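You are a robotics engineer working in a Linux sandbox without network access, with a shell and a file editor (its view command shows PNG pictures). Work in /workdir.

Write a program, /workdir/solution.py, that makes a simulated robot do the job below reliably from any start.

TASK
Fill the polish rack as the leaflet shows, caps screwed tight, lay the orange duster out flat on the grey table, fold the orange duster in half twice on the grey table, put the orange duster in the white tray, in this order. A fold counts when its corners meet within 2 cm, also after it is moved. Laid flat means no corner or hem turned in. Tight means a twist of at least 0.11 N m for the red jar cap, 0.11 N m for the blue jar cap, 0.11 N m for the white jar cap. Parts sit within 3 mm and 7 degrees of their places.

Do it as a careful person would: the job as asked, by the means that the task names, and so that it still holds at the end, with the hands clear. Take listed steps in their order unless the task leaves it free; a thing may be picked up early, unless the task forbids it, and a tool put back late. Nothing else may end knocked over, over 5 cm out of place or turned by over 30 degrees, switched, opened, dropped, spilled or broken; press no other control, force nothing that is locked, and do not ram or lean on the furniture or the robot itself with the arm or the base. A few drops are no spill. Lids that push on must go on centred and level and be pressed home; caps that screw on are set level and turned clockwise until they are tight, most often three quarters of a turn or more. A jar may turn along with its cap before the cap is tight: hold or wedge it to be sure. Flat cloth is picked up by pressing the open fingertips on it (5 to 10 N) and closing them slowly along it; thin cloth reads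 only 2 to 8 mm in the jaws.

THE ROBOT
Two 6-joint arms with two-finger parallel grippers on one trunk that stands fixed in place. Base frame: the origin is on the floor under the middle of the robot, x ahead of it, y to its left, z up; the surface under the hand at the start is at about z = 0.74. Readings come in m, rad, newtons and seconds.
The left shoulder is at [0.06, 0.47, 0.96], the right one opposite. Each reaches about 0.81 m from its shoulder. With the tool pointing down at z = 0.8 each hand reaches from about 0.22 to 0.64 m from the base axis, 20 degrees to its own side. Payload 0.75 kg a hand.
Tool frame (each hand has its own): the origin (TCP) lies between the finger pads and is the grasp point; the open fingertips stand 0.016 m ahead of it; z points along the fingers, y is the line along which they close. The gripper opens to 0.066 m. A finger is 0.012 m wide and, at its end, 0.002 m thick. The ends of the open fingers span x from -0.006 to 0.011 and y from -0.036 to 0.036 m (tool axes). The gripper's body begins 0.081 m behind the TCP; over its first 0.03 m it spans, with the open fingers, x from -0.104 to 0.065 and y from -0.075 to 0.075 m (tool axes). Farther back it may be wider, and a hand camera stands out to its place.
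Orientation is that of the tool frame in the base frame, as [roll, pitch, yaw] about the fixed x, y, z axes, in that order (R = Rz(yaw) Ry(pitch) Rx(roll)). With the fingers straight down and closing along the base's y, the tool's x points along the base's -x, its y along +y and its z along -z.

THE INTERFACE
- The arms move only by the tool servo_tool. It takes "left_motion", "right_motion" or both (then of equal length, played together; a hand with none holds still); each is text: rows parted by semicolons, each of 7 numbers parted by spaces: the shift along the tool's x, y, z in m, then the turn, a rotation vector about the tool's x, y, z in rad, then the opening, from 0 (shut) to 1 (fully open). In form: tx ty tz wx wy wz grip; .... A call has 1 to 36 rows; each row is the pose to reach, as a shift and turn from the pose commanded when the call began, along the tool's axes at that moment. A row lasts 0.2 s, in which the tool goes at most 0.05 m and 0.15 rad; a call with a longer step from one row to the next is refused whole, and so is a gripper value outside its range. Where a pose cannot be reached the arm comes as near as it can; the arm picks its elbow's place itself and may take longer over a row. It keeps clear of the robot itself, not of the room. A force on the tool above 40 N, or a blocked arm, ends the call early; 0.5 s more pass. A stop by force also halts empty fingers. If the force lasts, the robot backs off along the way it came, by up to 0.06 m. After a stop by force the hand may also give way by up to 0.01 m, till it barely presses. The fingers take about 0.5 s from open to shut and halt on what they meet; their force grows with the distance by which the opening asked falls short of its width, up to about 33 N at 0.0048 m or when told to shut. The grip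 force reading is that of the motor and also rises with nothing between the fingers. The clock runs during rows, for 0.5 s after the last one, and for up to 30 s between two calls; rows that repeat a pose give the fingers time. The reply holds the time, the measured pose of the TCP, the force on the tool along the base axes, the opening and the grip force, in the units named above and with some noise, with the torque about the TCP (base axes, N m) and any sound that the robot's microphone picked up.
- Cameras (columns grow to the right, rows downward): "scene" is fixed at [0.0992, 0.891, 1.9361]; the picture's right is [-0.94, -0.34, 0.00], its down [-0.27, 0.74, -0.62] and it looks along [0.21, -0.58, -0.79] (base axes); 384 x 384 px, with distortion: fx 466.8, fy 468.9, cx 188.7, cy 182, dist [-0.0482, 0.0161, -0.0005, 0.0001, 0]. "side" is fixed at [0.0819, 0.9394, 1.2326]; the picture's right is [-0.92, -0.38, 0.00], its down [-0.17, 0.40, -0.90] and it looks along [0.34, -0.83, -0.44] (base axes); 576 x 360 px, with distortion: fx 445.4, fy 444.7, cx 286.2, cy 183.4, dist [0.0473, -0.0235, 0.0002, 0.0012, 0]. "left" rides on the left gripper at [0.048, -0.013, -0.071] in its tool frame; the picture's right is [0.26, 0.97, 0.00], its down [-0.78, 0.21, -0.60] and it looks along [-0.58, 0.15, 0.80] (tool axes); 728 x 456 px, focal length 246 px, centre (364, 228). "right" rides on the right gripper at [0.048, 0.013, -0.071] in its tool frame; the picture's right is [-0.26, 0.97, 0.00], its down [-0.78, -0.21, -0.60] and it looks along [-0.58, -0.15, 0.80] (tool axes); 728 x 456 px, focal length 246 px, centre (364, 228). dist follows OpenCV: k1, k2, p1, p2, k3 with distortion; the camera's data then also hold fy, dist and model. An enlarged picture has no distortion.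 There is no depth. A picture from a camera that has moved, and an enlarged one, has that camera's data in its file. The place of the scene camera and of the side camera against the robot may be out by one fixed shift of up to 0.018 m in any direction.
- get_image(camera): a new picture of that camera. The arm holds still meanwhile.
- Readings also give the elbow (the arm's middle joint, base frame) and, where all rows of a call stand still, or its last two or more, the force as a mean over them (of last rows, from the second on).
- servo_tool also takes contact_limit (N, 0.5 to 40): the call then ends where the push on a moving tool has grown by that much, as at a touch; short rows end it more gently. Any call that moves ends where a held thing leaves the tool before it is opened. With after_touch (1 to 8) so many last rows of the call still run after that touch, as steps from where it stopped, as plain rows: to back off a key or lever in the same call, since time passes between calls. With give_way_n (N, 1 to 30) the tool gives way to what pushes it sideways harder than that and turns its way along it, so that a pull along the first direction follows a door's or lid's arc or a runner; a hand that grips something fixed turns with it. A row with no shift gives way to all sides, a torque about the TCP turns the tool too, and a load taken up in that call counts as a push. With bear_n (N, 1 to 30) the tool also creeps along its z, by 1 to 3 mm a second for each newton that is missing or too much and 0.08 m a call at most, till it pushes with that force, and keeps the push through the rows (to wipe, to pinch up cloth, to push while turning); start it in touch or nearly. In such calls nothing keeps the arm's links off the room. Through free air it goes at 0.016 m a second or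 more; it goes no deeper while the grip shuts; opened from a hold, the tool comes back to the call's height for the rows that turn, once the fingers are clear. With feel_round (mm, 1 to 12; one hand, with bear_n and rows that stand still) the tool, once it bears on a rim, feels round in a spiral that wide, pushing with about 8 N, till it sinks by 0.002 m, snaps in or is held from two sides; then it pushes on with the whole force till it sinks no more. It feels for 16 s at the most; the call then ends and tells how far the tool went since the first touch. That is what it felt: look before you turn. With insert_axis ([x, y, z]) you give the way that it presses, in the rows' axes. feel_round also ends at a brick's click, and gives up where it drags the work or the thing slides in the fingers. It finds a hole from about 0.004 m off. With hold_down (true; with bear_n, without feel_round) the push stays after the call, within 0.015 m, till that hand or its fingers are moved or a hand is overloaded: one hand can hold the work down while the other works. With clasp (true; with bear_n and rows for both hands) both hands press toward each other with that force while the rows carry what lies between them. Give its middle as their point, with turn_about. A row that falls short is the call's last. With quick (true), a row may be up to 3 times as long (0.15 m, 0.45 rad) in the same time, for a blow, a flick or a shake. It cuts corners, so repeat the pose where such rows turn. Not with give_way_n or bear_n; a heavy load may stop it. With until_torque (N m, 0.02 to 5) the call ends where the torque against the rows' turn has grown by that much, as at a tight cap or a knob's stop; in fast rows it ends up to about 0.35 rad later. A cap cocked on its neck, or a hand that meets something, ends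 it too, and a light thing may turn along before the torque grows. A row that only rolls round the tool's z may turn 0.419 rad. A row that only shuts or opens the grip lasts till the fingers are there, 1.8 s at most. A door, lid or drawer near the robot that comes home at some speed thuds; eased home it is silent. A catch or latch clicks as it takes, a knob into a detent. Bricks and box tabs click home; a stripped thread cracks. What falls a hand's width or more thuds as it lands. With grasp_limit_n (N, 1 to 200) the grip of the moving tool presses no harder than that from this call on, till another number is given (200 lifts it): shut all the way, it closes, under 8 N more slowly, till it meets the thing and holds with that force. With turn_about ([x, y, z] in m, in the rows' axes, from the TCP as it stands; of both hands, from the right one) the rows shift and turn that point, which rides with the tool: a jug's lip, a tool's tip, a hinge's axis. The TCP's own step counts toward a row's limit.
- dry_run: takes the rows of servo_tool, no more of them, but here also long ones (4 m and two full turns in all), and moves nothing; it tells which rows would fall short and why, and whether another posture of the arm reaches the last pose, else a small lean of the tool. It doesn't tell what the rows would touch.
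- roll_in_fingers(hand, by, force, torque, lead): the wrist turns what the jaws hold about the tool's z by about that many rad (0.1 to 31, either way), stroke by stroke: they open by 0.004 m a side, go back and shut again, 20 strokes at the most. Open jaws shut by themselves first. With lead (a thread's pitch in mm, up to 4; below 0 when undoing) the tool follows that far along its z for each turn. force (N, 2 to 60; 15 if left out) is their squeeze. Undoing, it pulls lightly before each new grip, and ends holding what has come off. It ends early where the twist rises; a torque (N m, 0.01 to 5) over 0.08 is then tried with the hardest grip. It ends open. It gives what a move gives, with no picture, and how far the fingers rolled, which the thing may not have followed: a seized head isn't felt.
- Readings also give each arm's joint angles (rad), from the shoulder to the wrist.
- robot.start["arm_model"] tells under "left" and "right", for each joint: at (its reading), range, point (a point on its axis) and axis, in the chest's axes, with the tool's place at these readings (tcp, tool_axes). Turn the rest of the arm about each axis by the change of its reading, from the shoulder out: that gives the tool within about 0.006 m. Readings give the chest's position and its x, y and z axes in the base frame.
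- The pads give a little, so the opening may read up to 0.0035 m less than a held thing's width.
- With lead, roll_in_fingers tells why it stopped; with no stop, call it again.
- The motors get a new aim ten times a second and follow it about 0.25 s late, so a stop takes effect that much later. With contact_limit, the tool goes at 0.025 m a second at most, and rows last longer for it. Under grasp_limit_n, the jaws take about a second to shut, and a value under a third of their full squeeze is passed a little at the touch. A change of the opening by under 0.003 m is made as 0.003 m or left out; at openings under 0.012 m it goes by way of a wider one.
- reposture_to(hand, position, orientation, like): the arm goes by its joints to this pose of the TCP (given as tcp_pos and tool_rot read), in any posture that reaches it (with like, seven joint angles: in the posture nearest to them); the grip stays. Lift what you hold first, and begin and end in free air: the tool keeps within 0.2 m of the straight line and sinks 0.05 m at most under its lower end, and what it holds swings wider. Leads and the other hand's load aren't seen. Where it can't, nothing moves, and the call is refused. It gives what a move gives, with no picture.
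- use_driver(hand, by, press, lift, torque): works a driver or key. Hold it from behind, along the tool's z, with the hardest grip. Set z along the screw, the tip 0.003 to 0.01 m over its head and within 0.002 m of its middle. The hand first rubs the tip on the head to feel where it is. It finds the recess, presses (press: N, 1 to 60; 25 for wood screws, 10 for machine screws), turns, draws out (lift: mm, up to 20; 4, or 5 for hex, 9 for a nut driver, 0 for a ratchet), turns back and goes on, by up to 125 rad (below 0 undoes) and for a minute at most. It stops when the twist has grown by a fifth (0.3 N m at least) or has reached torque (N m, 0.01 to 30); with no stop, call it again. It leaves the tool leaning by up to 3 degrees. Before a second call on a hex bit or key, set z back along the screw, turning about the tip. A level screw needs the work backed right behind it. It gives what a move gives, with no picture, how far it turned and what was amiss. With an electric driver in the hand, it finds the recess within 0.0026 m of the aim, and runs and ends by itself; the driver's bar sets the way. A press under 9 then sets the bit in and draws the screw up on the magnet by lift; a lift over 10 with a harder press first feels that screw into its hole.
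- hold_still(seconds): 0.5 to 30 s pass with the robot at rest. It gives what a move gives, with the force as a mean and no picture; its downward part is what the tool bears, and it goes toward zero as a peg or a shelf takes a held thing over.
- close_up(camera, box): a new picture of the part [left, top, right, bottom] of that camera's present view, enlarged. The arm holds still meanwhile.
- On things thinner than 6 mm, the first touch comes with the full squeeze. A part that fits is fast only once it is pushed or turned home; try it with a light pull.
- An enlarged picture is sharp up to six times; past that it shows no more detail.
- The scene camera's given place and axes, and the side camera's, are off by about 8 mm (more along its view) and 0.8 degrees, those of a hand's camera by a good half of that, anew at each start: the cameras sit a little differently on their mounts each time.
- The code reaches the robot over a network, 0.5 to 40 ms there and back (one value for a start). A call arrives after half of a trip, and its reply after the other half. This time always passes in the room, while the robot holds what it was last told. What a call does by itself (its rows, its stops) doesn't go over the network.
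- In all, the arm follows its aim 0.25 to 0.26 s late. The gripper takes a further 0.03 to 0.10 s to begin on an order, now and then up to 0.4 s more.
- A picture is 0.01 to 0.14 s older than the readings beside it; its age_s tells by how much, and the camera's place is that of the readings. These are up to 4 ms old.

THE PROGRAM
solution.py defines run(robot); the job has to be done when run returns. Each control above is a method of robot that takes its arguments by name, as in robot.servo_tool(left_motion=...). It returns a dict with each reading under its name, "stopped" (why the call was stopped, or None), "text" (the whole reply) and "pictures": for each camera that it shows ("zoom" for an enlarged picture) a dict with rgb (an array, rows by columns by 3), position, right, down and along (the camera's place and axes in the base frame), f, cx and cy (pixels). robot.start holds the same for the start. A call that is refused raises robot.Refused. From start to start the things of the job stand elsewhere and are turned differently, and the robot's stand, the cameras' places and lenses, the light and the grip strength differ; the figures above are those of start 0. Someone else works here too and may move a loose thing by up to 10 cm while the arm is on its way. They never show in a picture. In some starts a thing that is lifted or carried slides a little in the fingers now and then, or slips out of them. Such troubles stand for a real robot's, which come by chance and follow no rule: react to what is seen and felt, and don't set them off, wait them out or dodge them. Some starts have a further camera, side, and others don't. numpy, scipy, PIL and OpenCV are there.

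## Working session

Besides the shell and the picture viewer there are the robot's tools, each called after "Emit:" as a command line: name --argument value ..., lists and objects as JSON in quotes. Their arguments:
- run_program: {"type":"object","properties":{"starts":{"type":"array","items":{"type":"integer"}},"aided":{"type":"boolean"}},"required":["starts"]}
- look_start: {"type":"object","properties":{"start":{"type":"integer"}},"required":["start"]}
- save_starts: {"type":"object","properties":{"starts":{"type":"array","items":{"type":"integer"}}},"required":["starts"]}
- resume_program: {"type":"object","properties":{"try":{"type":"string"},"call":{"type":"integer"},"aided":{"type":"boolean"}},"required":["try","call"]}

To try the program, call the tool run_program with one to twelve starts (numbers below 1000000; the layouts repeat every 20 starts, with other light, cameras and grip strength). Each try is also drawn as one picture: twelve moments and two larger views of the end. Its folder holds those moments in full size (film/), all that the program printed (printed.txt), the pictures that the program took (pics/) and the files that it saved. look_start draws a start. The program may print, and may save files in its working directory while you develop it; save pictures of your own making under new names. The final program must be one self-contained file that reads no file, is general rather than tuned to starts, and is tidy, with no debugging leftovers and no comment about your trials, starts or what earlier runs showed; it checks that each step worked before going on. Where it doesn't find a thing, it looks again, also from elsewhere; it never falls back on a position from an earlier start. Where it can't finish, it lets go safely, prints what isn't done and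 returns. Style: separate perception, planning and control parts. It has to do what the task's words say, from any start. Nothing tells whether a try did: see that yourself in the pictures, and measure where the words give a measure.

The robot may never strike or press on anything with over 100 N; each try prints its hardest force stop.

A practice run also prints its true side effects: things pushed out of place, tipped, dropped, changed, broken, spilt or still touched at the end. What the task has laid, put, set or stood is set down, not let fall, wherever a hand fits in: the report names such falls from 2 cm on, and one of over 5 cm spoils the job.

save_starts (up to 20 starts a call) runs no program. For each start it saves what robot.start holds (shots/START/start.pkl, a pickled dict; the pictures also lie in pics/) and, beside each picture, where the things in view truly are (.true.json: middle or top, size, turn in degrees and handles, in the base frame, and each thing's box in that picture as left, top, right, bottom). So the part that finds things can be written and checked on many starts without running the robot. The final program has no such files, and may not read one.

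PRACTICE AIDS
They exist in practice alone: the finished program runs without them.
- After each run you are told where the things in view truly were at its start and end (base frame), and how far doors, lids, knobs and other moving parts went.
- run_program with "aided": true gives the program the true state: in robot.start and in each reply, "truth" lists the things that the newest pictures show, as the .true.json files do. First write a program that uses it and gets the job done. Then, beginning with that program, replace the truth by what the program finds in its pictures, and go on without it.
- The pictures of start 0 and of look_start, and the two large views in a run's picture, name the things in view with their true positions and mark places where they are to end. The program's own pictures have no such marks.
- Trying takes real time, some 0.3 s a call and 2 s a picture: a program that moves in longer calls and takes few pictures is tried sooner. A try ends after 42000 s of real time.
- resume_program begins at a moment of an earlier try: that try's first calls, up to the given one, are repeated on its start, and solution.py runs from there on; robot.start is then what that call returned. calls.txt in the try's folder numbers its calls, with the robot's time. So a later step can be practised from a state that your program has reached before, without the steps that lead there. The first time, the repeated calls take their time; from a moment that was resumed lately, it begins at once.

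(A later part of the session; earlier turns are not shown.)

```bash
cd /workdir && cat src/a_geometry.py src/b_control.py
```

```text
"""Fill the polish rack, then spread, fold and put away the duster.

The file has five parts: geometry, control, perception, planning and the job itself.
Lengths are in metres and angles in radians. Poses are 4 x 4 matrices in the base frame.
"""
import contextlib
import copy
import itertools
from dataclasses import dataclass

import cv2
import numpy as np
from scipy.optimize import least_squares
from scipy.spatial.transform import Rotation

# ======================================================================================
# Geometry
# ======================================================================================

X, Y, Z = np.eye(3)
TABLE = 0.74
MAT = TABLE + 0.006
FINGERTIP = 0.016
FULL_OPENING = 0.066


class Setback(Exception):
    """A step did not work out."""


def rot(vector):
    return cv2.Rodrigues(np.asarray(vector, float))[0]


def rotvec(matrix):
    return Rotation.from_matrix(matrix).as_rotvec()


def pose(rotation=np.eye(3), position=(0, 0, 0)):
    frame = np.eye(4)
    frame[:3, :3], frame[:3, 3] = rotation, position
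    return frame


def nudge(twist):
    """The pose given by three shifts and a rotation vector."""
    return pose(rot(twist[3:6]), twist[:3])


def inv(frame):
    return pose(frame[:3, :3].T, -frame[:3, :3].T @ frame[:3, 3])


def apply(frame, points):
    return np.asarray(points, float) @ frame[:3, :3].T + frame[:3, 3]


def shifted(frame, shift):
    return pose(frame[:3, :3], frame[:3, 3] + shift)


def norm(vectors):
    return np.linalg.norm(vectors, axis=-1)


def unit(vectors):
    return vectors / np.maximum(norm(vectors), 1e-12)[..., None]


def wrap(angle, period=2 * np.pi):
    return (angle + period / 2) % period - period / 2


def angle_between(a, b):
    return np.arccos(np.clip(unit(a) @ unit(b), -1, 1))


def turning(a, b):
    """The least rotation that takes the direction a to the direction b."""
    return rot(unit(np.cross(a, b)) * angle_between(a, b))


def bearing(vector):
    return np.arctan2(vector[1], vector[0])


def heading(angle):
    return np.array([np.cos(angle), np.sin(angle), 0.0])


def at_height(point, z):
    return np.array([point[0], point[1], z])


def downward(yaw=0.0, lean=0.0, toward=None):
    """Fingers down and turned by yaw, then leaned so that they point to the bearing `toward`."""
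    toward = yaw if toward is None else toward
    return rot(lean * heading(toward - np.pi / 2)) @ rot(yaw * Z) @ np.diag([-1.0, 1.0, -1.0])


def rectangle(x, y, length, width, z):
    return np.array([[x + a * length / 2, y + b * width / 2, z] for a, b in ((-1, -1), (1, -1), (1, 1), (-1, 1))])


def ring(radius, z):
    return np.array([radius * heading(angle) + z * Z for angle in np.linspace(0, 2 * np.pi, 40, endpoint=False)])


def rounded_box(length, width, height, radius):
    """Points on a box with rounded edges that stands on the origin."""
    octant = unit(np.array(list(itertools.product(range(3), repeat=3))[1:], float))
    corner = np.array([length, width, height]) / 2 - radius + radius * octant
    return np.vstack([corner * signs for signs in itertools.product((-1, 1), repeat=3)]) + height / 2 * Z


def along_outline(corners, spacing):
    """Evenly spread points on a closed polygon, and the polygon's direction at each."""
    sides = np.roll(corners, -1, axis=0) - corners
    ends = np.cumsum(norm(sides))
    count = max(4, round(ends[-1] / spacing))
    way = (np.arange(count) + 0.5) * ends[-1] / count
    side = np.searchsorted(ends, way)
    directions = unit(sides[side])
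    return corners[side] + sides[side] - directions * (ends[side] - way)[:, None], directions


# ======================================================================================
# Control
# ======================================================================================

JOINTS = [0, 1, 3, 4, 5, 6]
FRICTION = np.array([2.0, 15.0, 6.5, 1.5, 3.0, 2.0]) / 1000
ROW_SECONDS = 0.2
MOST_ROWS = 27


class Arm:
    """One arm's kinematics, its calibration and its latest readings."""

    def __init__(self, side, start):
        model = start["arm_model"][side]
        points = np.array(model["point"])[JOINTS] + start["chest position"]
        self.side = side
        self.sense = np.sign(model["axis"][0][2])
        self.shoulder = points[1]
        self.upper = norm(points[2] - points[1])
        self.fore = norm(points[4] - points[2])
        self.hand = norm(np.add(model["tcp"], start["chest position"]) - points[4])
        self.crook = angle_between(points[2] - points[1], Z) * np.sign(points[2][0] - points[1][0]) - model["at"][1]
        self.low, self.high = np.array(model["range"])[JOINTS].T + [[0.04], [-0.04]]
        self.low[2], self.low[4] = self.crook + 0.3, 0.15
        self.errors = np.zeros(15)
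        self.lag, self.friction, self.reversals = np.zeros(6), FRICTION, np.zeros(6)
        self.read(start)
        self.grip = min(1.0, self.opening / FULL_OPENING)
        self.mount = inv(self.reported) @ camera_pose(start["pictures"][side])

    def read(self, reply):
        turn = Rotation.from_euler("xyz", reply[self.side + "_tool_rot"]).as_matrix()
        self.reported = pose(turn, reply[self.side + "_tcp_pos"])
        self.joints = self.inverse(self.reported)
        self.opening = reply[self.side + "_opening"]
        self.force = np.array(reply[self.side + "_ft_force"])
        self.twist = reply[self.side + "_moment"][2]

    def forward(self, q):
        waist = rot(self.sense * q[0] * Z)
        elbow = self.shoulder + waist @ rot((q[1] + self.crook) * Y) @ Z * self.upper
        forearm = waist @ rot((q[1] + q[2]) * Y)
        tool = forearm @ rot(self.sense * q[3] * Z) @ rot(q[4] * Y) @ rot(self.sense * q[5] * Z)
        return pose(tool, elbow + forearm[:, 2] * self.fore + tool[:, 2] * self.hand)

    def inverse(self, frame):
        wrist = frame[:3, 3] - self.hand * frame[:3, 2] - self.shoulder
        cosine = (wrist @ wrist - self.upper ** 2 - self.fore ** 2) / (2 * self.upper * self.fore)
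        bend = np.arccos(np.clip(cosine, -1, 1))
        rise = angle_between(wrist, Z) - np.arctan2(self.fore * np.sin(bend), self.upper + self.fore * np.cos(bend))
        rest = (rot(bearing(wrist) * Z) @ rot((rise + bend) * Y)).T @ frame[:3, :3]
        return np.array([self.sense * bearing(wrist), rise - self.crook, bend + self.crook,
                         self.sense * bearing(rest[:, 2]), angle_between(rest[:, 2], Z),
                         self.sense * np.arctan2(rest[2, 1], -rest[2, 0])])

    def true_tool(self, joints, errors):
        """The errors are six joint offsets, a shift of the whole arm and a twist of the camera's mount."""
        return shifted(self.forward(joints + errors[:6]), errors[6:9])

    def true_mount(self, errors):
        return nudge(errors[9:]) @ self.mount

    @property
    def tool(self):
        return self.true_tool(self.joints, self.errors)

    def solve(self, frame):
        """The joint readings at which the tool truly has this pose."""
        return self.inverse(shifted(frame, -self.errors[6:9])) - self.errors[:6]

    def reaches(self, frame, margin=0.05):
        joints = self.solve(frame)
        return bool(np.all(joints > self.low + margin) and np.all(joints < self.high - margin)
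                    and abs(joints[3]) < 1.7)

    def bearing_to(self, point):
        return bearing(np.asarray(point)[:2] - self.shoulder[:2])

    def route(self, frames, count):
        """Joint readings for `count` even steps along straight lines through the frames."""
        frames = [self.tool, *frames]
        rolls = [self.solve(frame)[5] for frame in frames]
        route = []
        for progress in np.linspace(0, len(frames) - 1, count + 1)[1:]:
            k = min(int(progress), len(frames) - 2)
            a, b, share = frames[k], frames[k + 1], progress - k
            turn = rot(rotvec(turning(a[:3, 2], b[:3, 2])) * share) @ a[:3, :3]
            joints = self.solve(pose(turn, a[:3, 3] + share * (b[:3, 3] - a[:3, 3])))
            joints[5] = rolls[k] + share * (rolls[k + 1] - rolls[k])
            route.append(np.clip(joints, self.low, self.high))
        return np.array(route)

    def rows_for_one_call(self, route):
        """How much of a route fits in one call, whose rows must neither turn too far nor need too much halving."""
        turns = [self.forward(joints)[:3, :3] for joints in [self.joints, *route[:MOST_ROWS]]]
        whole, steps = (norm([rotvec(a.T @ b) for a, b in pairs]) for pairs in (itertools.product(turns[:1], turns[1:]), zip(turns, turns[1:])))
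        rows = np.cumsum(2 ** np.ceil(np.log2(np.maximum(steps / 0.135, 1))))
        return max(1, int(np.sum((np.maximum.accumulate(whole) < 2.0) & (rows <= MOST_ROWS))))

    def lead(self, route):
        """How far each command has to run ahead of the route to overcome the joints' friction."""
        resting = np.abs(route - self.joints).max(axis=0) < 0.0003
        lag, leads = np.where(resting, np.clip(self.lag, -self.friction / 2, self.friction / 2), self.lag), []
        for step in np.diff(np.vstack([self.joints, route]), axis=0):
            lag = np.clip(lag + step * self.friction / 0.0008, -self.friction, self.friction)
            leads.append(lag)
        return np.array(leads)

    def note_arrival(self, start, former_lag, goal, lead):
        """Corrects the lag after a free move, and learns the friction from short moves in which a joint turned back."""
        short = np.abs(goal - start).max() < 0.12
        if short:
            turned_back = former_lag * lead < -0.3 * self.friction ** 2
            self.reversals = self.reversals + turned_back
            gain = turned_back * np.maximum(0.15, 1 / (1.5 + self.reversals))
            overshoot = (self.joints - goal) * np.sign(lead)
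            self.friction = np.clip(self.friction - gain * overshoot, 0.001, 2 * FRICTION + 0.003)
        expected = np.clip(np.where(np.abs(self.joints - start) > 0.003, np.sign(lead), self.lag), -self.friction, self.friction)
        self.lag = expected + 0.25 * short * (self.lag - expected)

    def aimed(self, point, target, way):
        """The pose that has a point of the tool at the target, after a shift along the way and a swing across it.

        The swing is left to the wrist, which has less friction than the shoulder and the elbow.
        """
        joints = self.solve(shifted(self.tool, (target - apply(self.tool, point)) @ way * way))
        bend = joints[2] - self.joints[2]
        if abs(bend) < 0.014:
            joints += bend * np.array([0, 0.5, -1, 0, 0.5, 0])
        return self.swung(self.true_tool(joints, self.errors), point, target)

    def swung(self, frame, point, target):
        """A pose turned about the wrist so that a point of the tool lies in line with the target."""
        here, wrist = apply(frame, [point, -self.hand * Z])
        swing = turning(here - wrist, target - wrist)
        return pose(swing, wrist - swing @ wrist) @ frame


class Body:
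    """Both arms: turns poses into the robot's calls and keeps the readings up to date."""

    def __init__(self, robot):
        self.robot = robot
        self.left, self.right = self.arms = [Arm(side, robot.start) for side in ("left", "right")]

    def call(self, control, **arguments):
        try:
            reply = getattr(self.robot, control)(**arguments)
        except self.robot.Refused as refusal:
            raise Setback(f"{control} was refused: {refusal}") from refusal
        if "left_tcp_pos" in reply:
            for arm in self.arms:
                arm.read(reply)
        return reply

    def servo(self, rows, **options):
        """Plays rows of seven numbers, given for each arm; steps that are too long are halved."""
        tables = np.array([[[0, 0, 0, 0, 0, 0, arm.grip], *table] for arm, table in rows.items()])
        while True:
            steps = np.diff(tables, axis=1)
            long = np.flatnonzero(np.any((norm(steps[..., :3]) > 0.049) | (norm(steps[..., 3:6]) > 0.147), axis=0))
            if not len(long):
                break
            tables = np.insert(tables, long + 1, tables[:, long] + steps[:, long] / 2, axis=1)
        motions = {arm.side + "_motion": "; ".join(" ".join(f"{value:.5f}" for value in row) for row in table[1:])
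                   for arm, table in zip(rows, tables)}
        aims = [arm.inverse(arm.forward(arm.joints + arm.lag) @ nudge(table[-1])) for arm, table in zip(rows, tables)]
        reply = self.call("servo_tool", **motions, **options)
        for arm, table, aim in zip(rows, tables, aims):
            arm.grip, arm.lag = table[-1, 6], np.zeros(6) if reply["stopped"] else wrap(aim - arm.joints)
        return reply

    def play(self, routes, grip=None, rest=0, pressing=False, **options):
        """Follows joint routes; returns why the robot stopped early, if it did."""
        while len(next(iter(routes.values()))):
            count = min(arm.rows_for_one_call(route) for arm, route in routes.items())
            rows, moves = {}, {}
            for arm, route in routes.items():
                leads = arm.lead(route[:count])
                origin = inv(arm.forward(arm.joints + arm.lag))
                steps = [origin @ arm.forward(joints) for joints in route[:count] + leads]
                steps += steps[-1:] * (rest if count == len(route) else 0)
                rows[arm] = [[*step[:3, 3], *rotvec(step[:3, :3]), arm.grip if grip is None else grip] for step in steps]
                moves[arm] = arm.joints, arm.lag, route[count - 1], leads[-1]
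            stopped = self.servo(rows, **options)["stopped"]
            if stopped:
                return stopped
            for arm in [] if pressing else routes:
                arm.note_arrival(*moves[arm])
            routes = {arm: route[count:] for arm, route in routes.items()}
        return None

    def follow(self, paths, speed=0.19, turn_rate=0.6, **options):
        """Takes each arm through its list of poses, all arms in step."""
        count = 1
        for arm, frames in paths.items():
            if not all(arm.reaches(frame, margin=-0.02) for frame in frames):
                raise Setback(f"the {arm.side} hand cannot reach {np.round(frames[-1][:3, 3], 3)}")
            tools = [arm.forward(joints) for joints in [arm.joints, *arm.route(frames, 6 * len(frames))]]
            for a, b in zip(tools, tools[1:]):
                seconds = max(norm(b[:3, 3] - a[:3, 3]) / speed, norm(rotvec(a[:3, :3].T @ b[:3, :3])) / turn_rate)
                count = max(count, int(np.ceil(6 * seconds / ROW_SECONDS)))
        count *= len(frames)
        return self.play({arm: arm.route(frames, count) for arm, frames in paths.items()}, **options)

    def move(self, goals, **options):
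        return self.follow({arm: [frame] for arm, frame in goals.items()}, **options)

    def line_up(self, arm, point, target, way, within=0.0008):
        """Brings a point of the tool onto the line that runs along the way through the target."""
        for _ in range(4):
            miss = target - apply(arm.tool, point)
            across = miss - miss @ way * way
            if norm(across) < within:
                return
            self.move({arm: arm.aimed(point, target - miss + across, way)}, rest=1)

    def creep(self, arm, point, target, way, gaps):
        """Takes a point of the tool along the way to a target, pausing at the gaps; returns how far it fell short."""
        for gap in gaps:
            if (target - apply(arm.tool, point)) @ way > gap + 0.001:
                self.move({arm: arm.aimed(point, target - gap * way, way)}, speed=0.03, rest=1)
            if (target - apply(arm.tool, point)) @ way > gap + 0.007:
                break
        return (target - apply(arm.tool, point)) @ way

    def stir_down(self, arm, point, target):
        """Lowers a point of the tool to a target in small circles, so that it does not stick on a chamfer."""
        start, goal = arm.joints, arm.solve(arm.aimed(point, target, -Z))
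        route = []
        for k, share in enumerate(np.linspace(0, 1, MOST_ROWS - 1)[1:]):
            frame = arm.true_tool(start + share * (goal - start), arm.errors)
            offset = 0.0018 * heading(0.4 * np.pi * k) * (share < 1)
            route.append(arm.solve(arm.swung(frame, point, apply(frame, point) + offset)))
        self.play({arm: np.array(route)}, rest=1, pressing=True)
        return (apply(arm.tool, point) - target)[2]

    def warm_up(self, arm):
        """Moves to and fro a little, from which the arm learns its joints' friction."""
        for shift in [[0.006, 0.008, 0.012], [-0.006, -0.008, -0.012]] * 3:
            self.move({arm: shifted(arm.tool, shift)}, speed=0.03, rest=1)

    def feel_in(self, arm):
        """Presses straight down and feels round until the held thing sinks into the hole under it."""
        axis = [float(value) for value in -arm.reported[2, :3]]
        self.servo({arm: [[0, 0, 0, 0, 0, 0, arm.grip]] * 3}, bear_n=6, feel_round=3, insert_axis=axis)
        arm.lag = np.zeros(6)

    def roll(self, arm, angle, lead=0.0, pace=0.14, **options):
        """Rolls the tool clockwise, advancing by `lead` for each radian; returns whether the robot stopped it."""
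        angles = np.linspace(0, angle, int(abs(angle) / pace) + 2)[1:]
        return bool(self.servo({arm: [[0, 0, lead * turn, 0, 0, turn, arm.grip] for turn in angles]}, **options)["stopped"])

    def set_grip(self, arms, opening, rows=2, **options):
        """Moves only the fingers, to an opening in metres."""
        grip = float(np.clip(opening / FULL_OPENING, 0, 1))
        return self.servo({arm: [[0, 0, 0, 0, 0, 0, grip]] * rows for arm in arms}, **options)

    def look(self, arm, points=None, margin=0.02):
        """A picture from the hand's camera, enlarged round the points if any are given."""
        if points is None:
            picture = self.call("get_image", camera=arm.side)["pictures"][arm.side]
        else:
            box = zoom_box(arm.tool @ arm.true_mount(arm.errors), points, margin)
            picture = self.call("close_up", camera=arm.side, box=box)["pictures"]["zoom"]
        return View(picture, arm)
```

```bash
cd /workdir && cat src/c_views.py src/d_rack.py
```

```text
# ======================================================================================
# Perception: pictures and edges
# ======================================================================================

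PICTURE = np.array([728, 456])
FOCAL = 246.0
FAINTEST_EDGE = 2.5
# Cross-sections of a finger, from its tip back: tool z, half width, thickness.
FINGER = np.array([[17, 6.5, 3], [-22, 12, 24], [-30, 13, 35], [-40, 14, 42], [-56, 16, 42]]) / 1000


def camera_pose(picture):
    axes = np.column_stack([picture["right"], picture["down"], picture["along"]])
    return pose(Rotation.from_matrix(axes).as_matrix(), picture["position"])


def zoom_box(camera, points, margin):
    """The part of a hand camera's view that holds the points, with a margin round them."""
    local = apply(inv(camera), np.atleast_2d(points))
    depth = np.maximum(local[:, 2:], 0.02)
    where, spread = FOCAL * local[:, :2] / depth, FOCAL * margin * norm(local)[:, None] / depth ** 2
    low, high = (where - spread).min(axis=0), (where + spread).max(axis=0)
    half = np.clip(np.max((high - low) / PICTURE), 1 / 6, 1) * PICTURE / 2
    middle = np.clip((PICTURE + low + high) / 2, half, PICTURE - half)
    return [int(round(value)) for value in (*(middle - half), *(middle + half))]


def pixels(image, where):
    """Interpolates an image at an array of (column, row) places."""
    flat = (where.reshape(-1, 2) - 0.5).astype(np.float32)
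    count = len(flat)
    grid = np.resize(flat, (-(-count // 1024), 1024, 2))
    values = cv2.remap(image, grid, None, cv2.INTER_LINEAR, borderMode=cv2.BORDER_CONSTANT)
    return values.reshape(-1, *image.shape[2:])[:count].reshape(*where.shape[:-1], *image.shape[2:])


def pinhole(camera, points, focal=FOCAL, centre=PICTURE / 2):
    local = apply(inv(camera), points)
    return local[..., :2] / np.maximum(local[..., 2:], 1e-3) * focal + centre


def clear_of_fingers(mount, opening, focal=FOCAL, centre=PICTURE / 2):
    """A mask of the pixels that the fingers leave clear."""
    clear = np.zeros(PICTURE[::-1], np.uint8)
    clear[2:-2, 2:-2] = 1
    for side in (-1, 1):
        sections = [[[x, side * (opening / 2 + y), z] for x in (-half, half) for y in (-0.0007, thick)]
                    for z, half, thick in FINGER]
        sections.append([[x, side * (opening / 2 + y), -0.06] for x in (0.02, 0.03) for y in (0, 0.05)])
        for a, b in zip(sections, sections[1:]):
            corners = np.clip(pinhole(mount, a + b, focal, centre), -2e4, 2e4)
            cv2.fillConvexPoly(clear, cv2.convexHull(corners.astype(np.int32)), 0)
    return clear


def line_field(colours, blur):
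    """How clearly each pixel lies on an edge, as a vector at twice the angle of the edge's normal."""
    shades = np.log(cv2.GaussianBlur(colours, (0, 0), blur / 2) + 0.08).astype(np.float32)
    slopes = (cv2.Sobel(shades, -1, 1, 0) + 1j * cv2.Sobel(shades, -1, 0, 1)) * blur
    lines = (slopes ** 2).mean(axis=2) / ((np.abs(slopes) ** 2).mean(axis=2) + 0.3)
    return cv2.GaussianBlur(np.dstack([lines.real, lines.imag]).astype(np.float32), (0, 0), blur)


def line_vectors(tangents):
    """What line_field holds at edges that run in these directions."""
    angles = 2 * bearing(tangents.T) + np.pi
    return np.column_stack([np.cos(angles), np.sin(angles)])


class View:
    """A hand camera's picture, with the camera's calibrated pose and the parts that the fingers leave clear."""

    def __init__(self, picture, arm):
        self.rgb = cv2.GaussianBlur(picture["rgb"].astype(np.float32), (0, 0), 0.8)
        self.focal, self.centre = picture["f"], np.array([picture["cx"], picture["cy"]])
        self.joints, self.opening = arm.joints, arm.opening
        self.aim = inv(arm.reported @ arm.mount) @ camera_pose(picture)
        self.locate(arm)

    def locate(self, arm):
        self.tool = arm.true_tool(self.joints, arm.errors)
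        self.camera = self.tool @ arm.true_mount(arm.errors) @ self.aim
        self.clear = clear_of_fingers(inv(self.tool) @ self.camera, self.opening, self.focal, self.centre)

    @property
    def eye(self):
        return self.camera[:3, 3]

    def project(self, points, camera=None):
        return pinhole(self.camera if camera is None else camera, points, self.focal, self.centre)

    def on_plane(self, where, z):
        flat = (np.asarray(where, float) - self.centre) / self.focal
        rays = np.concatenate([flat, np.ones_like(flat[..., :1])], axis=-1) @ self.camera[:3, :3].T
        return self.eye + rays * (z - self.eye[2]) / np.minimum(rays[..., 2:], -1e-3)

    def hide(self, points):
        """Marks what lies behind a thing as out of sight."""
        cv2.fillConvexPoly(self.clear, cv2.convexHull(np.clip(self.project(points), -2e4, 2e4).astype(np.int32)), 0)

    def sees(self, points, margin=0.0):
        """Which points are in sight, by a margin in radians."""
        size = 1 + 2 * round(margin * self.focal)
        return pixels(cv2.erode(self.clear, np.ones((size, size))) if margin else self.clear, self.project(points)) > 0

    def colours(self, points):
        return pixels(self.rgb, self.project(points))

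    def white(self):
        """The colour of the grey table, which fills much of the view, in this picture's light."""
        colours = self.rgb[::4, ::4][self.clear[::4, ::4] > 0]
        greys = colours[np.ptp(colours, axis=1) < 0.3 * colours.max(axis=1)]
        if len(greys) < 50:
            return np.full(3, 160.0)
        light = greys.sum(axis=1)
        return np.median(greys[light > 0.75 * np.percentile(light, 90)], axis=0)

    def tints(self, points):
        """Red against green, blue against green, and brightness, as logarithms relative to the table's grey."""
        logs = np.log(self.colours(points) / self.white() + 0.02)
        return logs @ np.array([[1, -1, 0], [0, -1, 1], [1 / 3] * 3]).T

    def edges_near(self, points, directions, span):
        """Seeks the strongest edge across each model point, up to `span` metres to either side.

        Returns the places found, the normals there and the edges' strengths (zero where hidden).
        """
        where = self.project(points)
        tangents = unit(self.project(points + 1e-4 * directions) - where)
        normals = np.column_stack([-tangents[:, 1], tangents[:, 0]])
        width = max(1.5, span * self.focal / norm(points.mean(axis=0) - self.eye))
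        steps = np.arange(-width - 1, width + 1.01, 0.5)
        lines = where[:, None] + steps[:, None] * normals[:, None]
        profile = sum(pixels(self.rgb, lines + k * tangents[:, None]) for k in (-1.5, 0, 1.5)) / 3
        slope = norm(profile[:, 2:] - profile[:, :-2]) * (pixels(self.clear, lines)[:, 1:-1] > 0)
        best = np.argmax(slope[:, 1:-1] * (1 - 0.3 * (steps[2:-2] / width) ** 2), axis=1) + 1
        before, peak, after = (slope[np.arange(len(best)), best + k] for k in (-1, 0, 1))
        offset = steps[best + 1] + 0.5 * np.clip((before - after) / np.minimum(2 * (before + after - 2 * peak), -1e-6), -1, 1)
        summit = (peak >= np.maximum(before, after)) & (np.minimum(before, after) > 0)
        return where + offset[:, None] * normals, normals, peak * summit


@dataclass
class Shape:
    """A rigid thing's model: convex solids, which show their outlines, and closed lines on its upper side."""
    solids: list
    lines: list
    spacing: float = 0.002

    def edges(self, eye):
        """Points and directions along the edges that show from this place in the model's frame."""
        found = [along_outline(line, self.spacing) for line in self.lines]
        turn = turning(Z, -eye)

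        def flat(points):
            rays = (points - eye) @ turn
            return (rays[:, :2] / rays[:, 2:]).astype(np.float32)

        hulls = [solid[cv2.convexHull(flat(solid), returnPoints=False).ravel()] for solid in self.solids]
        for k, hull in enumerate(hulls):
            points, directions = along_outline(hull, self.spacing)
            for other in map(flat, hulls[:k] + hulls[k + 1:]):
                free = [cv2.pointPolygonTest(other, point, False) < 0 for point in flat(points).tolist()]
                points, directions = points[free], directions[free]
            found.append((points, directions))
        return [np.vstack(lists) for lists in zip(*found)]


@dataclass
class Fit:
    """A model's pose, with the share of its edges that is in view and the share of these that the pictures bear out."""
    frame: np.ndarray
    visible: float = 0.0
    matched: float = 0.0

    @property
    def merit(self):
        return self.matched * min(self.visible, 0.7)


def fit_shape(views, shape, frame, spans, slack=(1,) * 6, floor=0.0):
    """Draws a model onto the pictures' edges, over ever shorter spans.

    `slack` tells how far it is likely to shift and turn about its own axes. What lies below `floor` is hidden.
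    """
    start = frame
    for span in spans:
        samples, total, visible = [], 0, 0
        for view in views:
            points, directions = shape.edges(apply(inv(frame), view.eye))
            exposed = apply(frame, points)[:, 2] > floor
            points, directions = points[exposed], directions[exposed]
            seen = view.sees(apply(frame, points)) if len(points) else np.zeros(0, bool)
            total, visible = total + len(points), visible + seen.sum()
            if seen.any():
                places, normals, strength = view.edges_near(apply(frame, points), directions @ frame[:3, :3].T, span)
                good = strength > FAINTEST_EDGE
                samples.append((view, points[good], places[good], normals[good], norm(frame[:3, 3] - view.eye) / view.focal))
        if sum(len(sample[1]) for sample in samples) < 20:
            return Fit(frame)

        def misses(twist):
            moved = frame @ nudge(twist)
            stray = inv(start) @ moved
            gaps = [((view.project(apply(moved, points)) - places) * normals).sum(axis=1) * size
                    for view, points, places, normals, size in samples]
            return np.r_[np.concatenate(gaps), 0.002 * np.r_[stray[:3, 3], cv2.Rodrigues(stray[:3, :3])[0].ravel()] / slack]

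        def loss(squares):
            values = np.array([np.log1p(squares), 1 / (1 + squares), -1 / (1 + squares) ** 2])
            values[:, -6:] = [squares[-6:], np.ones(6), np.zeros(6)]
            return values

        fit = least_squares(misses, np.zeros(6), loss=loss, f_scale=span / 5, x_scale=[0.01] * 3 + [0.2] * 3, max_nfev=12)
        frame = frame @ nudge(fit.x)
    sizes = np.concatenate([np.full(len(sample[1]), sample[4]) for sample in samples])
    return Fit(frame, visible / total, np.sum(np.abs(fit.fun[:-6]) < np.maximum(0.0006, 0.7 * sizes)) / visible)


class Chart:
    """A grid on a level plane, onto which pictures are laid as if seen from above."""

    def __init__(self, low, high, z, cell):
        self.low, self.z, self.cell = np.array(low[:2], float), z, cell
        xs, ys = (np.arange(a, b, cell) for a, b in zip(low[:2], high[:2]))
        self.points = np.stack([*np.meshgrid(xs, ys), np.full((len(ys), len(xs)), z)], axis=-1)

    def place(self, cells):
        flat = self.low + np.asarray(cells, float) * self.cell
        return np.concatenate([flat, np.full_like(flat[..., :1], self.z)], axis=-1)

    def cells(self, points):
        return (np.asarray(points)[..., :2] - self.low) / self.cell


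@dataclass(eq=False)
class Pattern:
    """A low, boxy thing as it looks from above: its lines, six marks, its symmetry and how much a colour is like its own."""
    name: str
    size: tuple
    shape: Shape
    marks: np.ndarray
    turns: int
    likeness: object

    def box(self, margin=0.0):
        return np.vstack([rectangle(0, 0, self.size[0] + 2 * margin, self.size[1] + 2 * margin, z) for z in (0, self.size[2])])

    def slide(self, view, screen, reach, guesses):
        """Slides each guessed pose over the picture, as both appear on the plane `screen`.

        Returns (guess, shift) pairs, first those that best meet the picture's lines on ground of the right colour.
        """
        chart = Chart([-reach - 0.18] * 2, [reach + 0.18] * 2, 0, 0.002)
        seen = view.sees(apply(screen, chart.points))
        colours = view.colours(apply(screen, chart.points)) / view.white() + 0.03
        lines = line_field(colours, 1.2) * cv2.erode(seen.astype(np.uint8), np.ones((7, 7)))[..., None]
        layers = np.dstack([lines, self.likeness(*np.moveaxis(colours, -1, 0)) * seen]).astype(np.float32)
        eye, (edges, directions), found = apply(inv(screen), view.eye), self.shape.edges(Z), []
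        for guess in guesses:
            def cells(points):
                rays = apply(inv(screen) @ guess, points) - eye
                return np.clip((eye - rays * eye[2] / rays[:, 2:])[:, :2] / chart.cell + 90.5, 0, 180)

            stencil = np.zeros((181, 181, 3), np.float32)
            for margin, weight in ((0.02, -0.04), (0.0, 0.02)):
                cv2.fillConvexPoly(stencil, cv2.convexHull(cells(self.box(margin)).astype(np.int32)), (0, 0, weight))
            columns, rows = cells(edges).astype(int).T
            stencil[rows, columns, :2] = line_vectors(cells(edges + 1e-3 * directions) - cells(edges))
            _, score, _, where = cv2.minMaxLoc(cv2.matchTemplate(layers, stencil, cv2.TM_CCORR))
            found.append((score, guess, screen[:3, :3] @ chart.place(np.add(where, 90))))
        return [match[1:] for match in sorted(found, key=lambda match: -match[0])]

    def guesses(self, view, place, reach):
        """The likeliest poses within reach of a place on the ground, from a view that looks down on it."""
        turned = [pose(rot(yaw * Z), place) for yaw in np.radians(np.arange(-180 / self.turns, 180 / self.turns, 4))]
        return [shifted(*match) for match in self.slide(view, pose(position=place + self.size[2] * Z), reach, turned)[:3]]

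    def spot(self, view, frame):
        """The pose as this view alone gives it, or None; the camera may look some degrees astray."""
        def about_eye(turn):
            return pose(turn, view.eye - turn @ view.eye)

        centre = apply(frame, self.size[2] * Z)
        sight = centre - view.eye
        guesses = [about_eye(rot(roll * unit(sight))) @ shifted(frame, farther * sight)
                   for roll in np.radians([-8, -4, 0, 4, 8]) for farther in (-0.06, 0, 0.06)]
        fits = [fit_shape([view], self.shape, about_eye(turning(sight, sight + shift)) @ guess, (0.006, 0.004, 0.003, 0.002, 0.0015))
                for guess, shift in self.slide(view, pose(turning(Z, -sight), centre), 0.1, guesses)[:4]]
        best = max(fits, key=lambda fit: fit.merit)
        return best.frame if best.visible > 0.45 and best.matched > 0.5 and best.frame[2, 2] > 0.97 else None


# ======================================================================================
# Perception: the rack, which also serves to calibrate the arms
# ======================================================================================

# The rack's frame lies on the mat, with x pointing away from the labels.
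RACK_TOP = 0.026
RACK_SIZE = (0.082, 0.256, RACK_TOP)
RACK_FLOOR = 0.0105
POCKETS = {"coarse": 0.0955, "fine": 0.0355, "finish": -0.0245, "rough": -0.0725, "smooth": -0.1125}
POCKET_X = 0.005
RACK_OUTLINE = rectangle(0, 0, *RACK_SIZE)
RACK_MOUTHS = [rectangle(POCKET_X, y, *((0.0392, 0.0392) if y > -0.05 else (0.0512, 0.0232)), RACK_TOP)
               for y in POCKETS.values()]
RACK_LABELS = [rectangle(-0.032, y, 0.014, 0.032, 0.0085) for y in POCKETS.values()]
RACK_LINES = [rectangle(0.009, 0, 0.064, 0.256, RACK_TOP), *RACK_MOUTHS, *RACK_LABELS]
RACK_MARKS = np.vstack([RACK_LINES[0], RACK_LABELS[0][:1], RACK_LABELS[-1][:1]])
RACK = Pattern("rack", RACK_SIZE, Shape([], RACK_LINES, 0.003), RACK_MARKS, 1,
               lambda red, green, blue: np.clip(5 * (red - blue) / (red + blue), 0, 1))


def rack_pose(x, y, yaw):
    return pose(rot(yaw * Z), [x, y, MAT])


def refit_rack(view, rack, contents):
    """The rack's pose in a view, sought near its last pose and then farther off; None if the view does not show it.

    `contents` are clouds of points, in the rack's frame, round the things that hide parts of it.
    """
    def fitted(guess):
        masked = copy.copy(view)
        masked.clear = view.clear.copy()
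        for points in contents:
            masked.hide(apply(guess, points))
        return fit_shape([masked], RACK.shape, guess, (0.005, 0.003, 0.002, 0.0012), (0.02, 0.02, 0.02, 0.01, 0.01, 0.1))

    fits = [fitted(rack)]
    if fits[0].matched < 0.62:
        turned = [rack @ pose(rot(yaw * Z)) for yaw in np.radians(np.arange(-12, 13, 3))]
        fits += [fitted(shifted(*match)) for match in RACK.slide(view, rack @ pose(position=RACK_TOP * Z), 0.02, turned)[:2]]
    fits = [fit for fit in fits if fit.visible > 0.12]
    if all(fit.matched < 0.5 for fit in fits):
        fits = [fit for fit in [fitted(RACK.guesses(view, at_height(rack[:3, 3], MAT), 0.14)[0])] if fit.visible > 0.45]
    best = max(fits, key=lambda fit: fit.matched, default=Fit(rack))
    return best.frame if best.matched >= 0.5 else None


def calibrate(arm, sightings, frames, free):
    """Fits the arm's errors, and the pose of the `free` pattern, to sightings; returns each sighting's misfit.

    A sighting is a view, a pattern and the pixels of its marks. `frames` holds the patterns' poses.
    """
    slack = np.r_[0.02, 0.02, 0.02, 0.06, 0.06, 0.06, [0.01] * 3, [0.008] * 3, [0.01] * 3]
    slack[[0, 6, 7]] *= 0.1 if free is RACK else 2

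    def placed(pattern, values):
        return frames[pattern] @ nudge([values[15], values[16], 0, 0, 0, values[17]]) if pattern is free else frames[pattern]

    def misses(values):
        errors, mount = values[:15], arm.true_mount(values[:15])
        pixel_misses = [(view.project(apply(placed(pattern, values), pattern.marks), arm.true_tool(view.joints, errors) @ mount @ view.aim)
                         - seen).ravel() * FOCAL / view.focal for view, pattern, seen in sightings]
        return np.r_[np.concatenate(pixel_misses), 0.5 * errors / slack, values[15:]]

    fit = least_squares(misses, np.r_[arm.errors, 0, 0, 0], x_scale=0.01)
    fit = least_squares(misses, fit.x, loss="cauchy", x_scale=0.01)
    arm.errors = fit.x[:15]
    frames.update({pattern: placed(pattern, fit.x) for pattern in frames})
    return np.abs(fit.fun[:-18]).reshape(len(sightings), -1).mean(axis=1)
```

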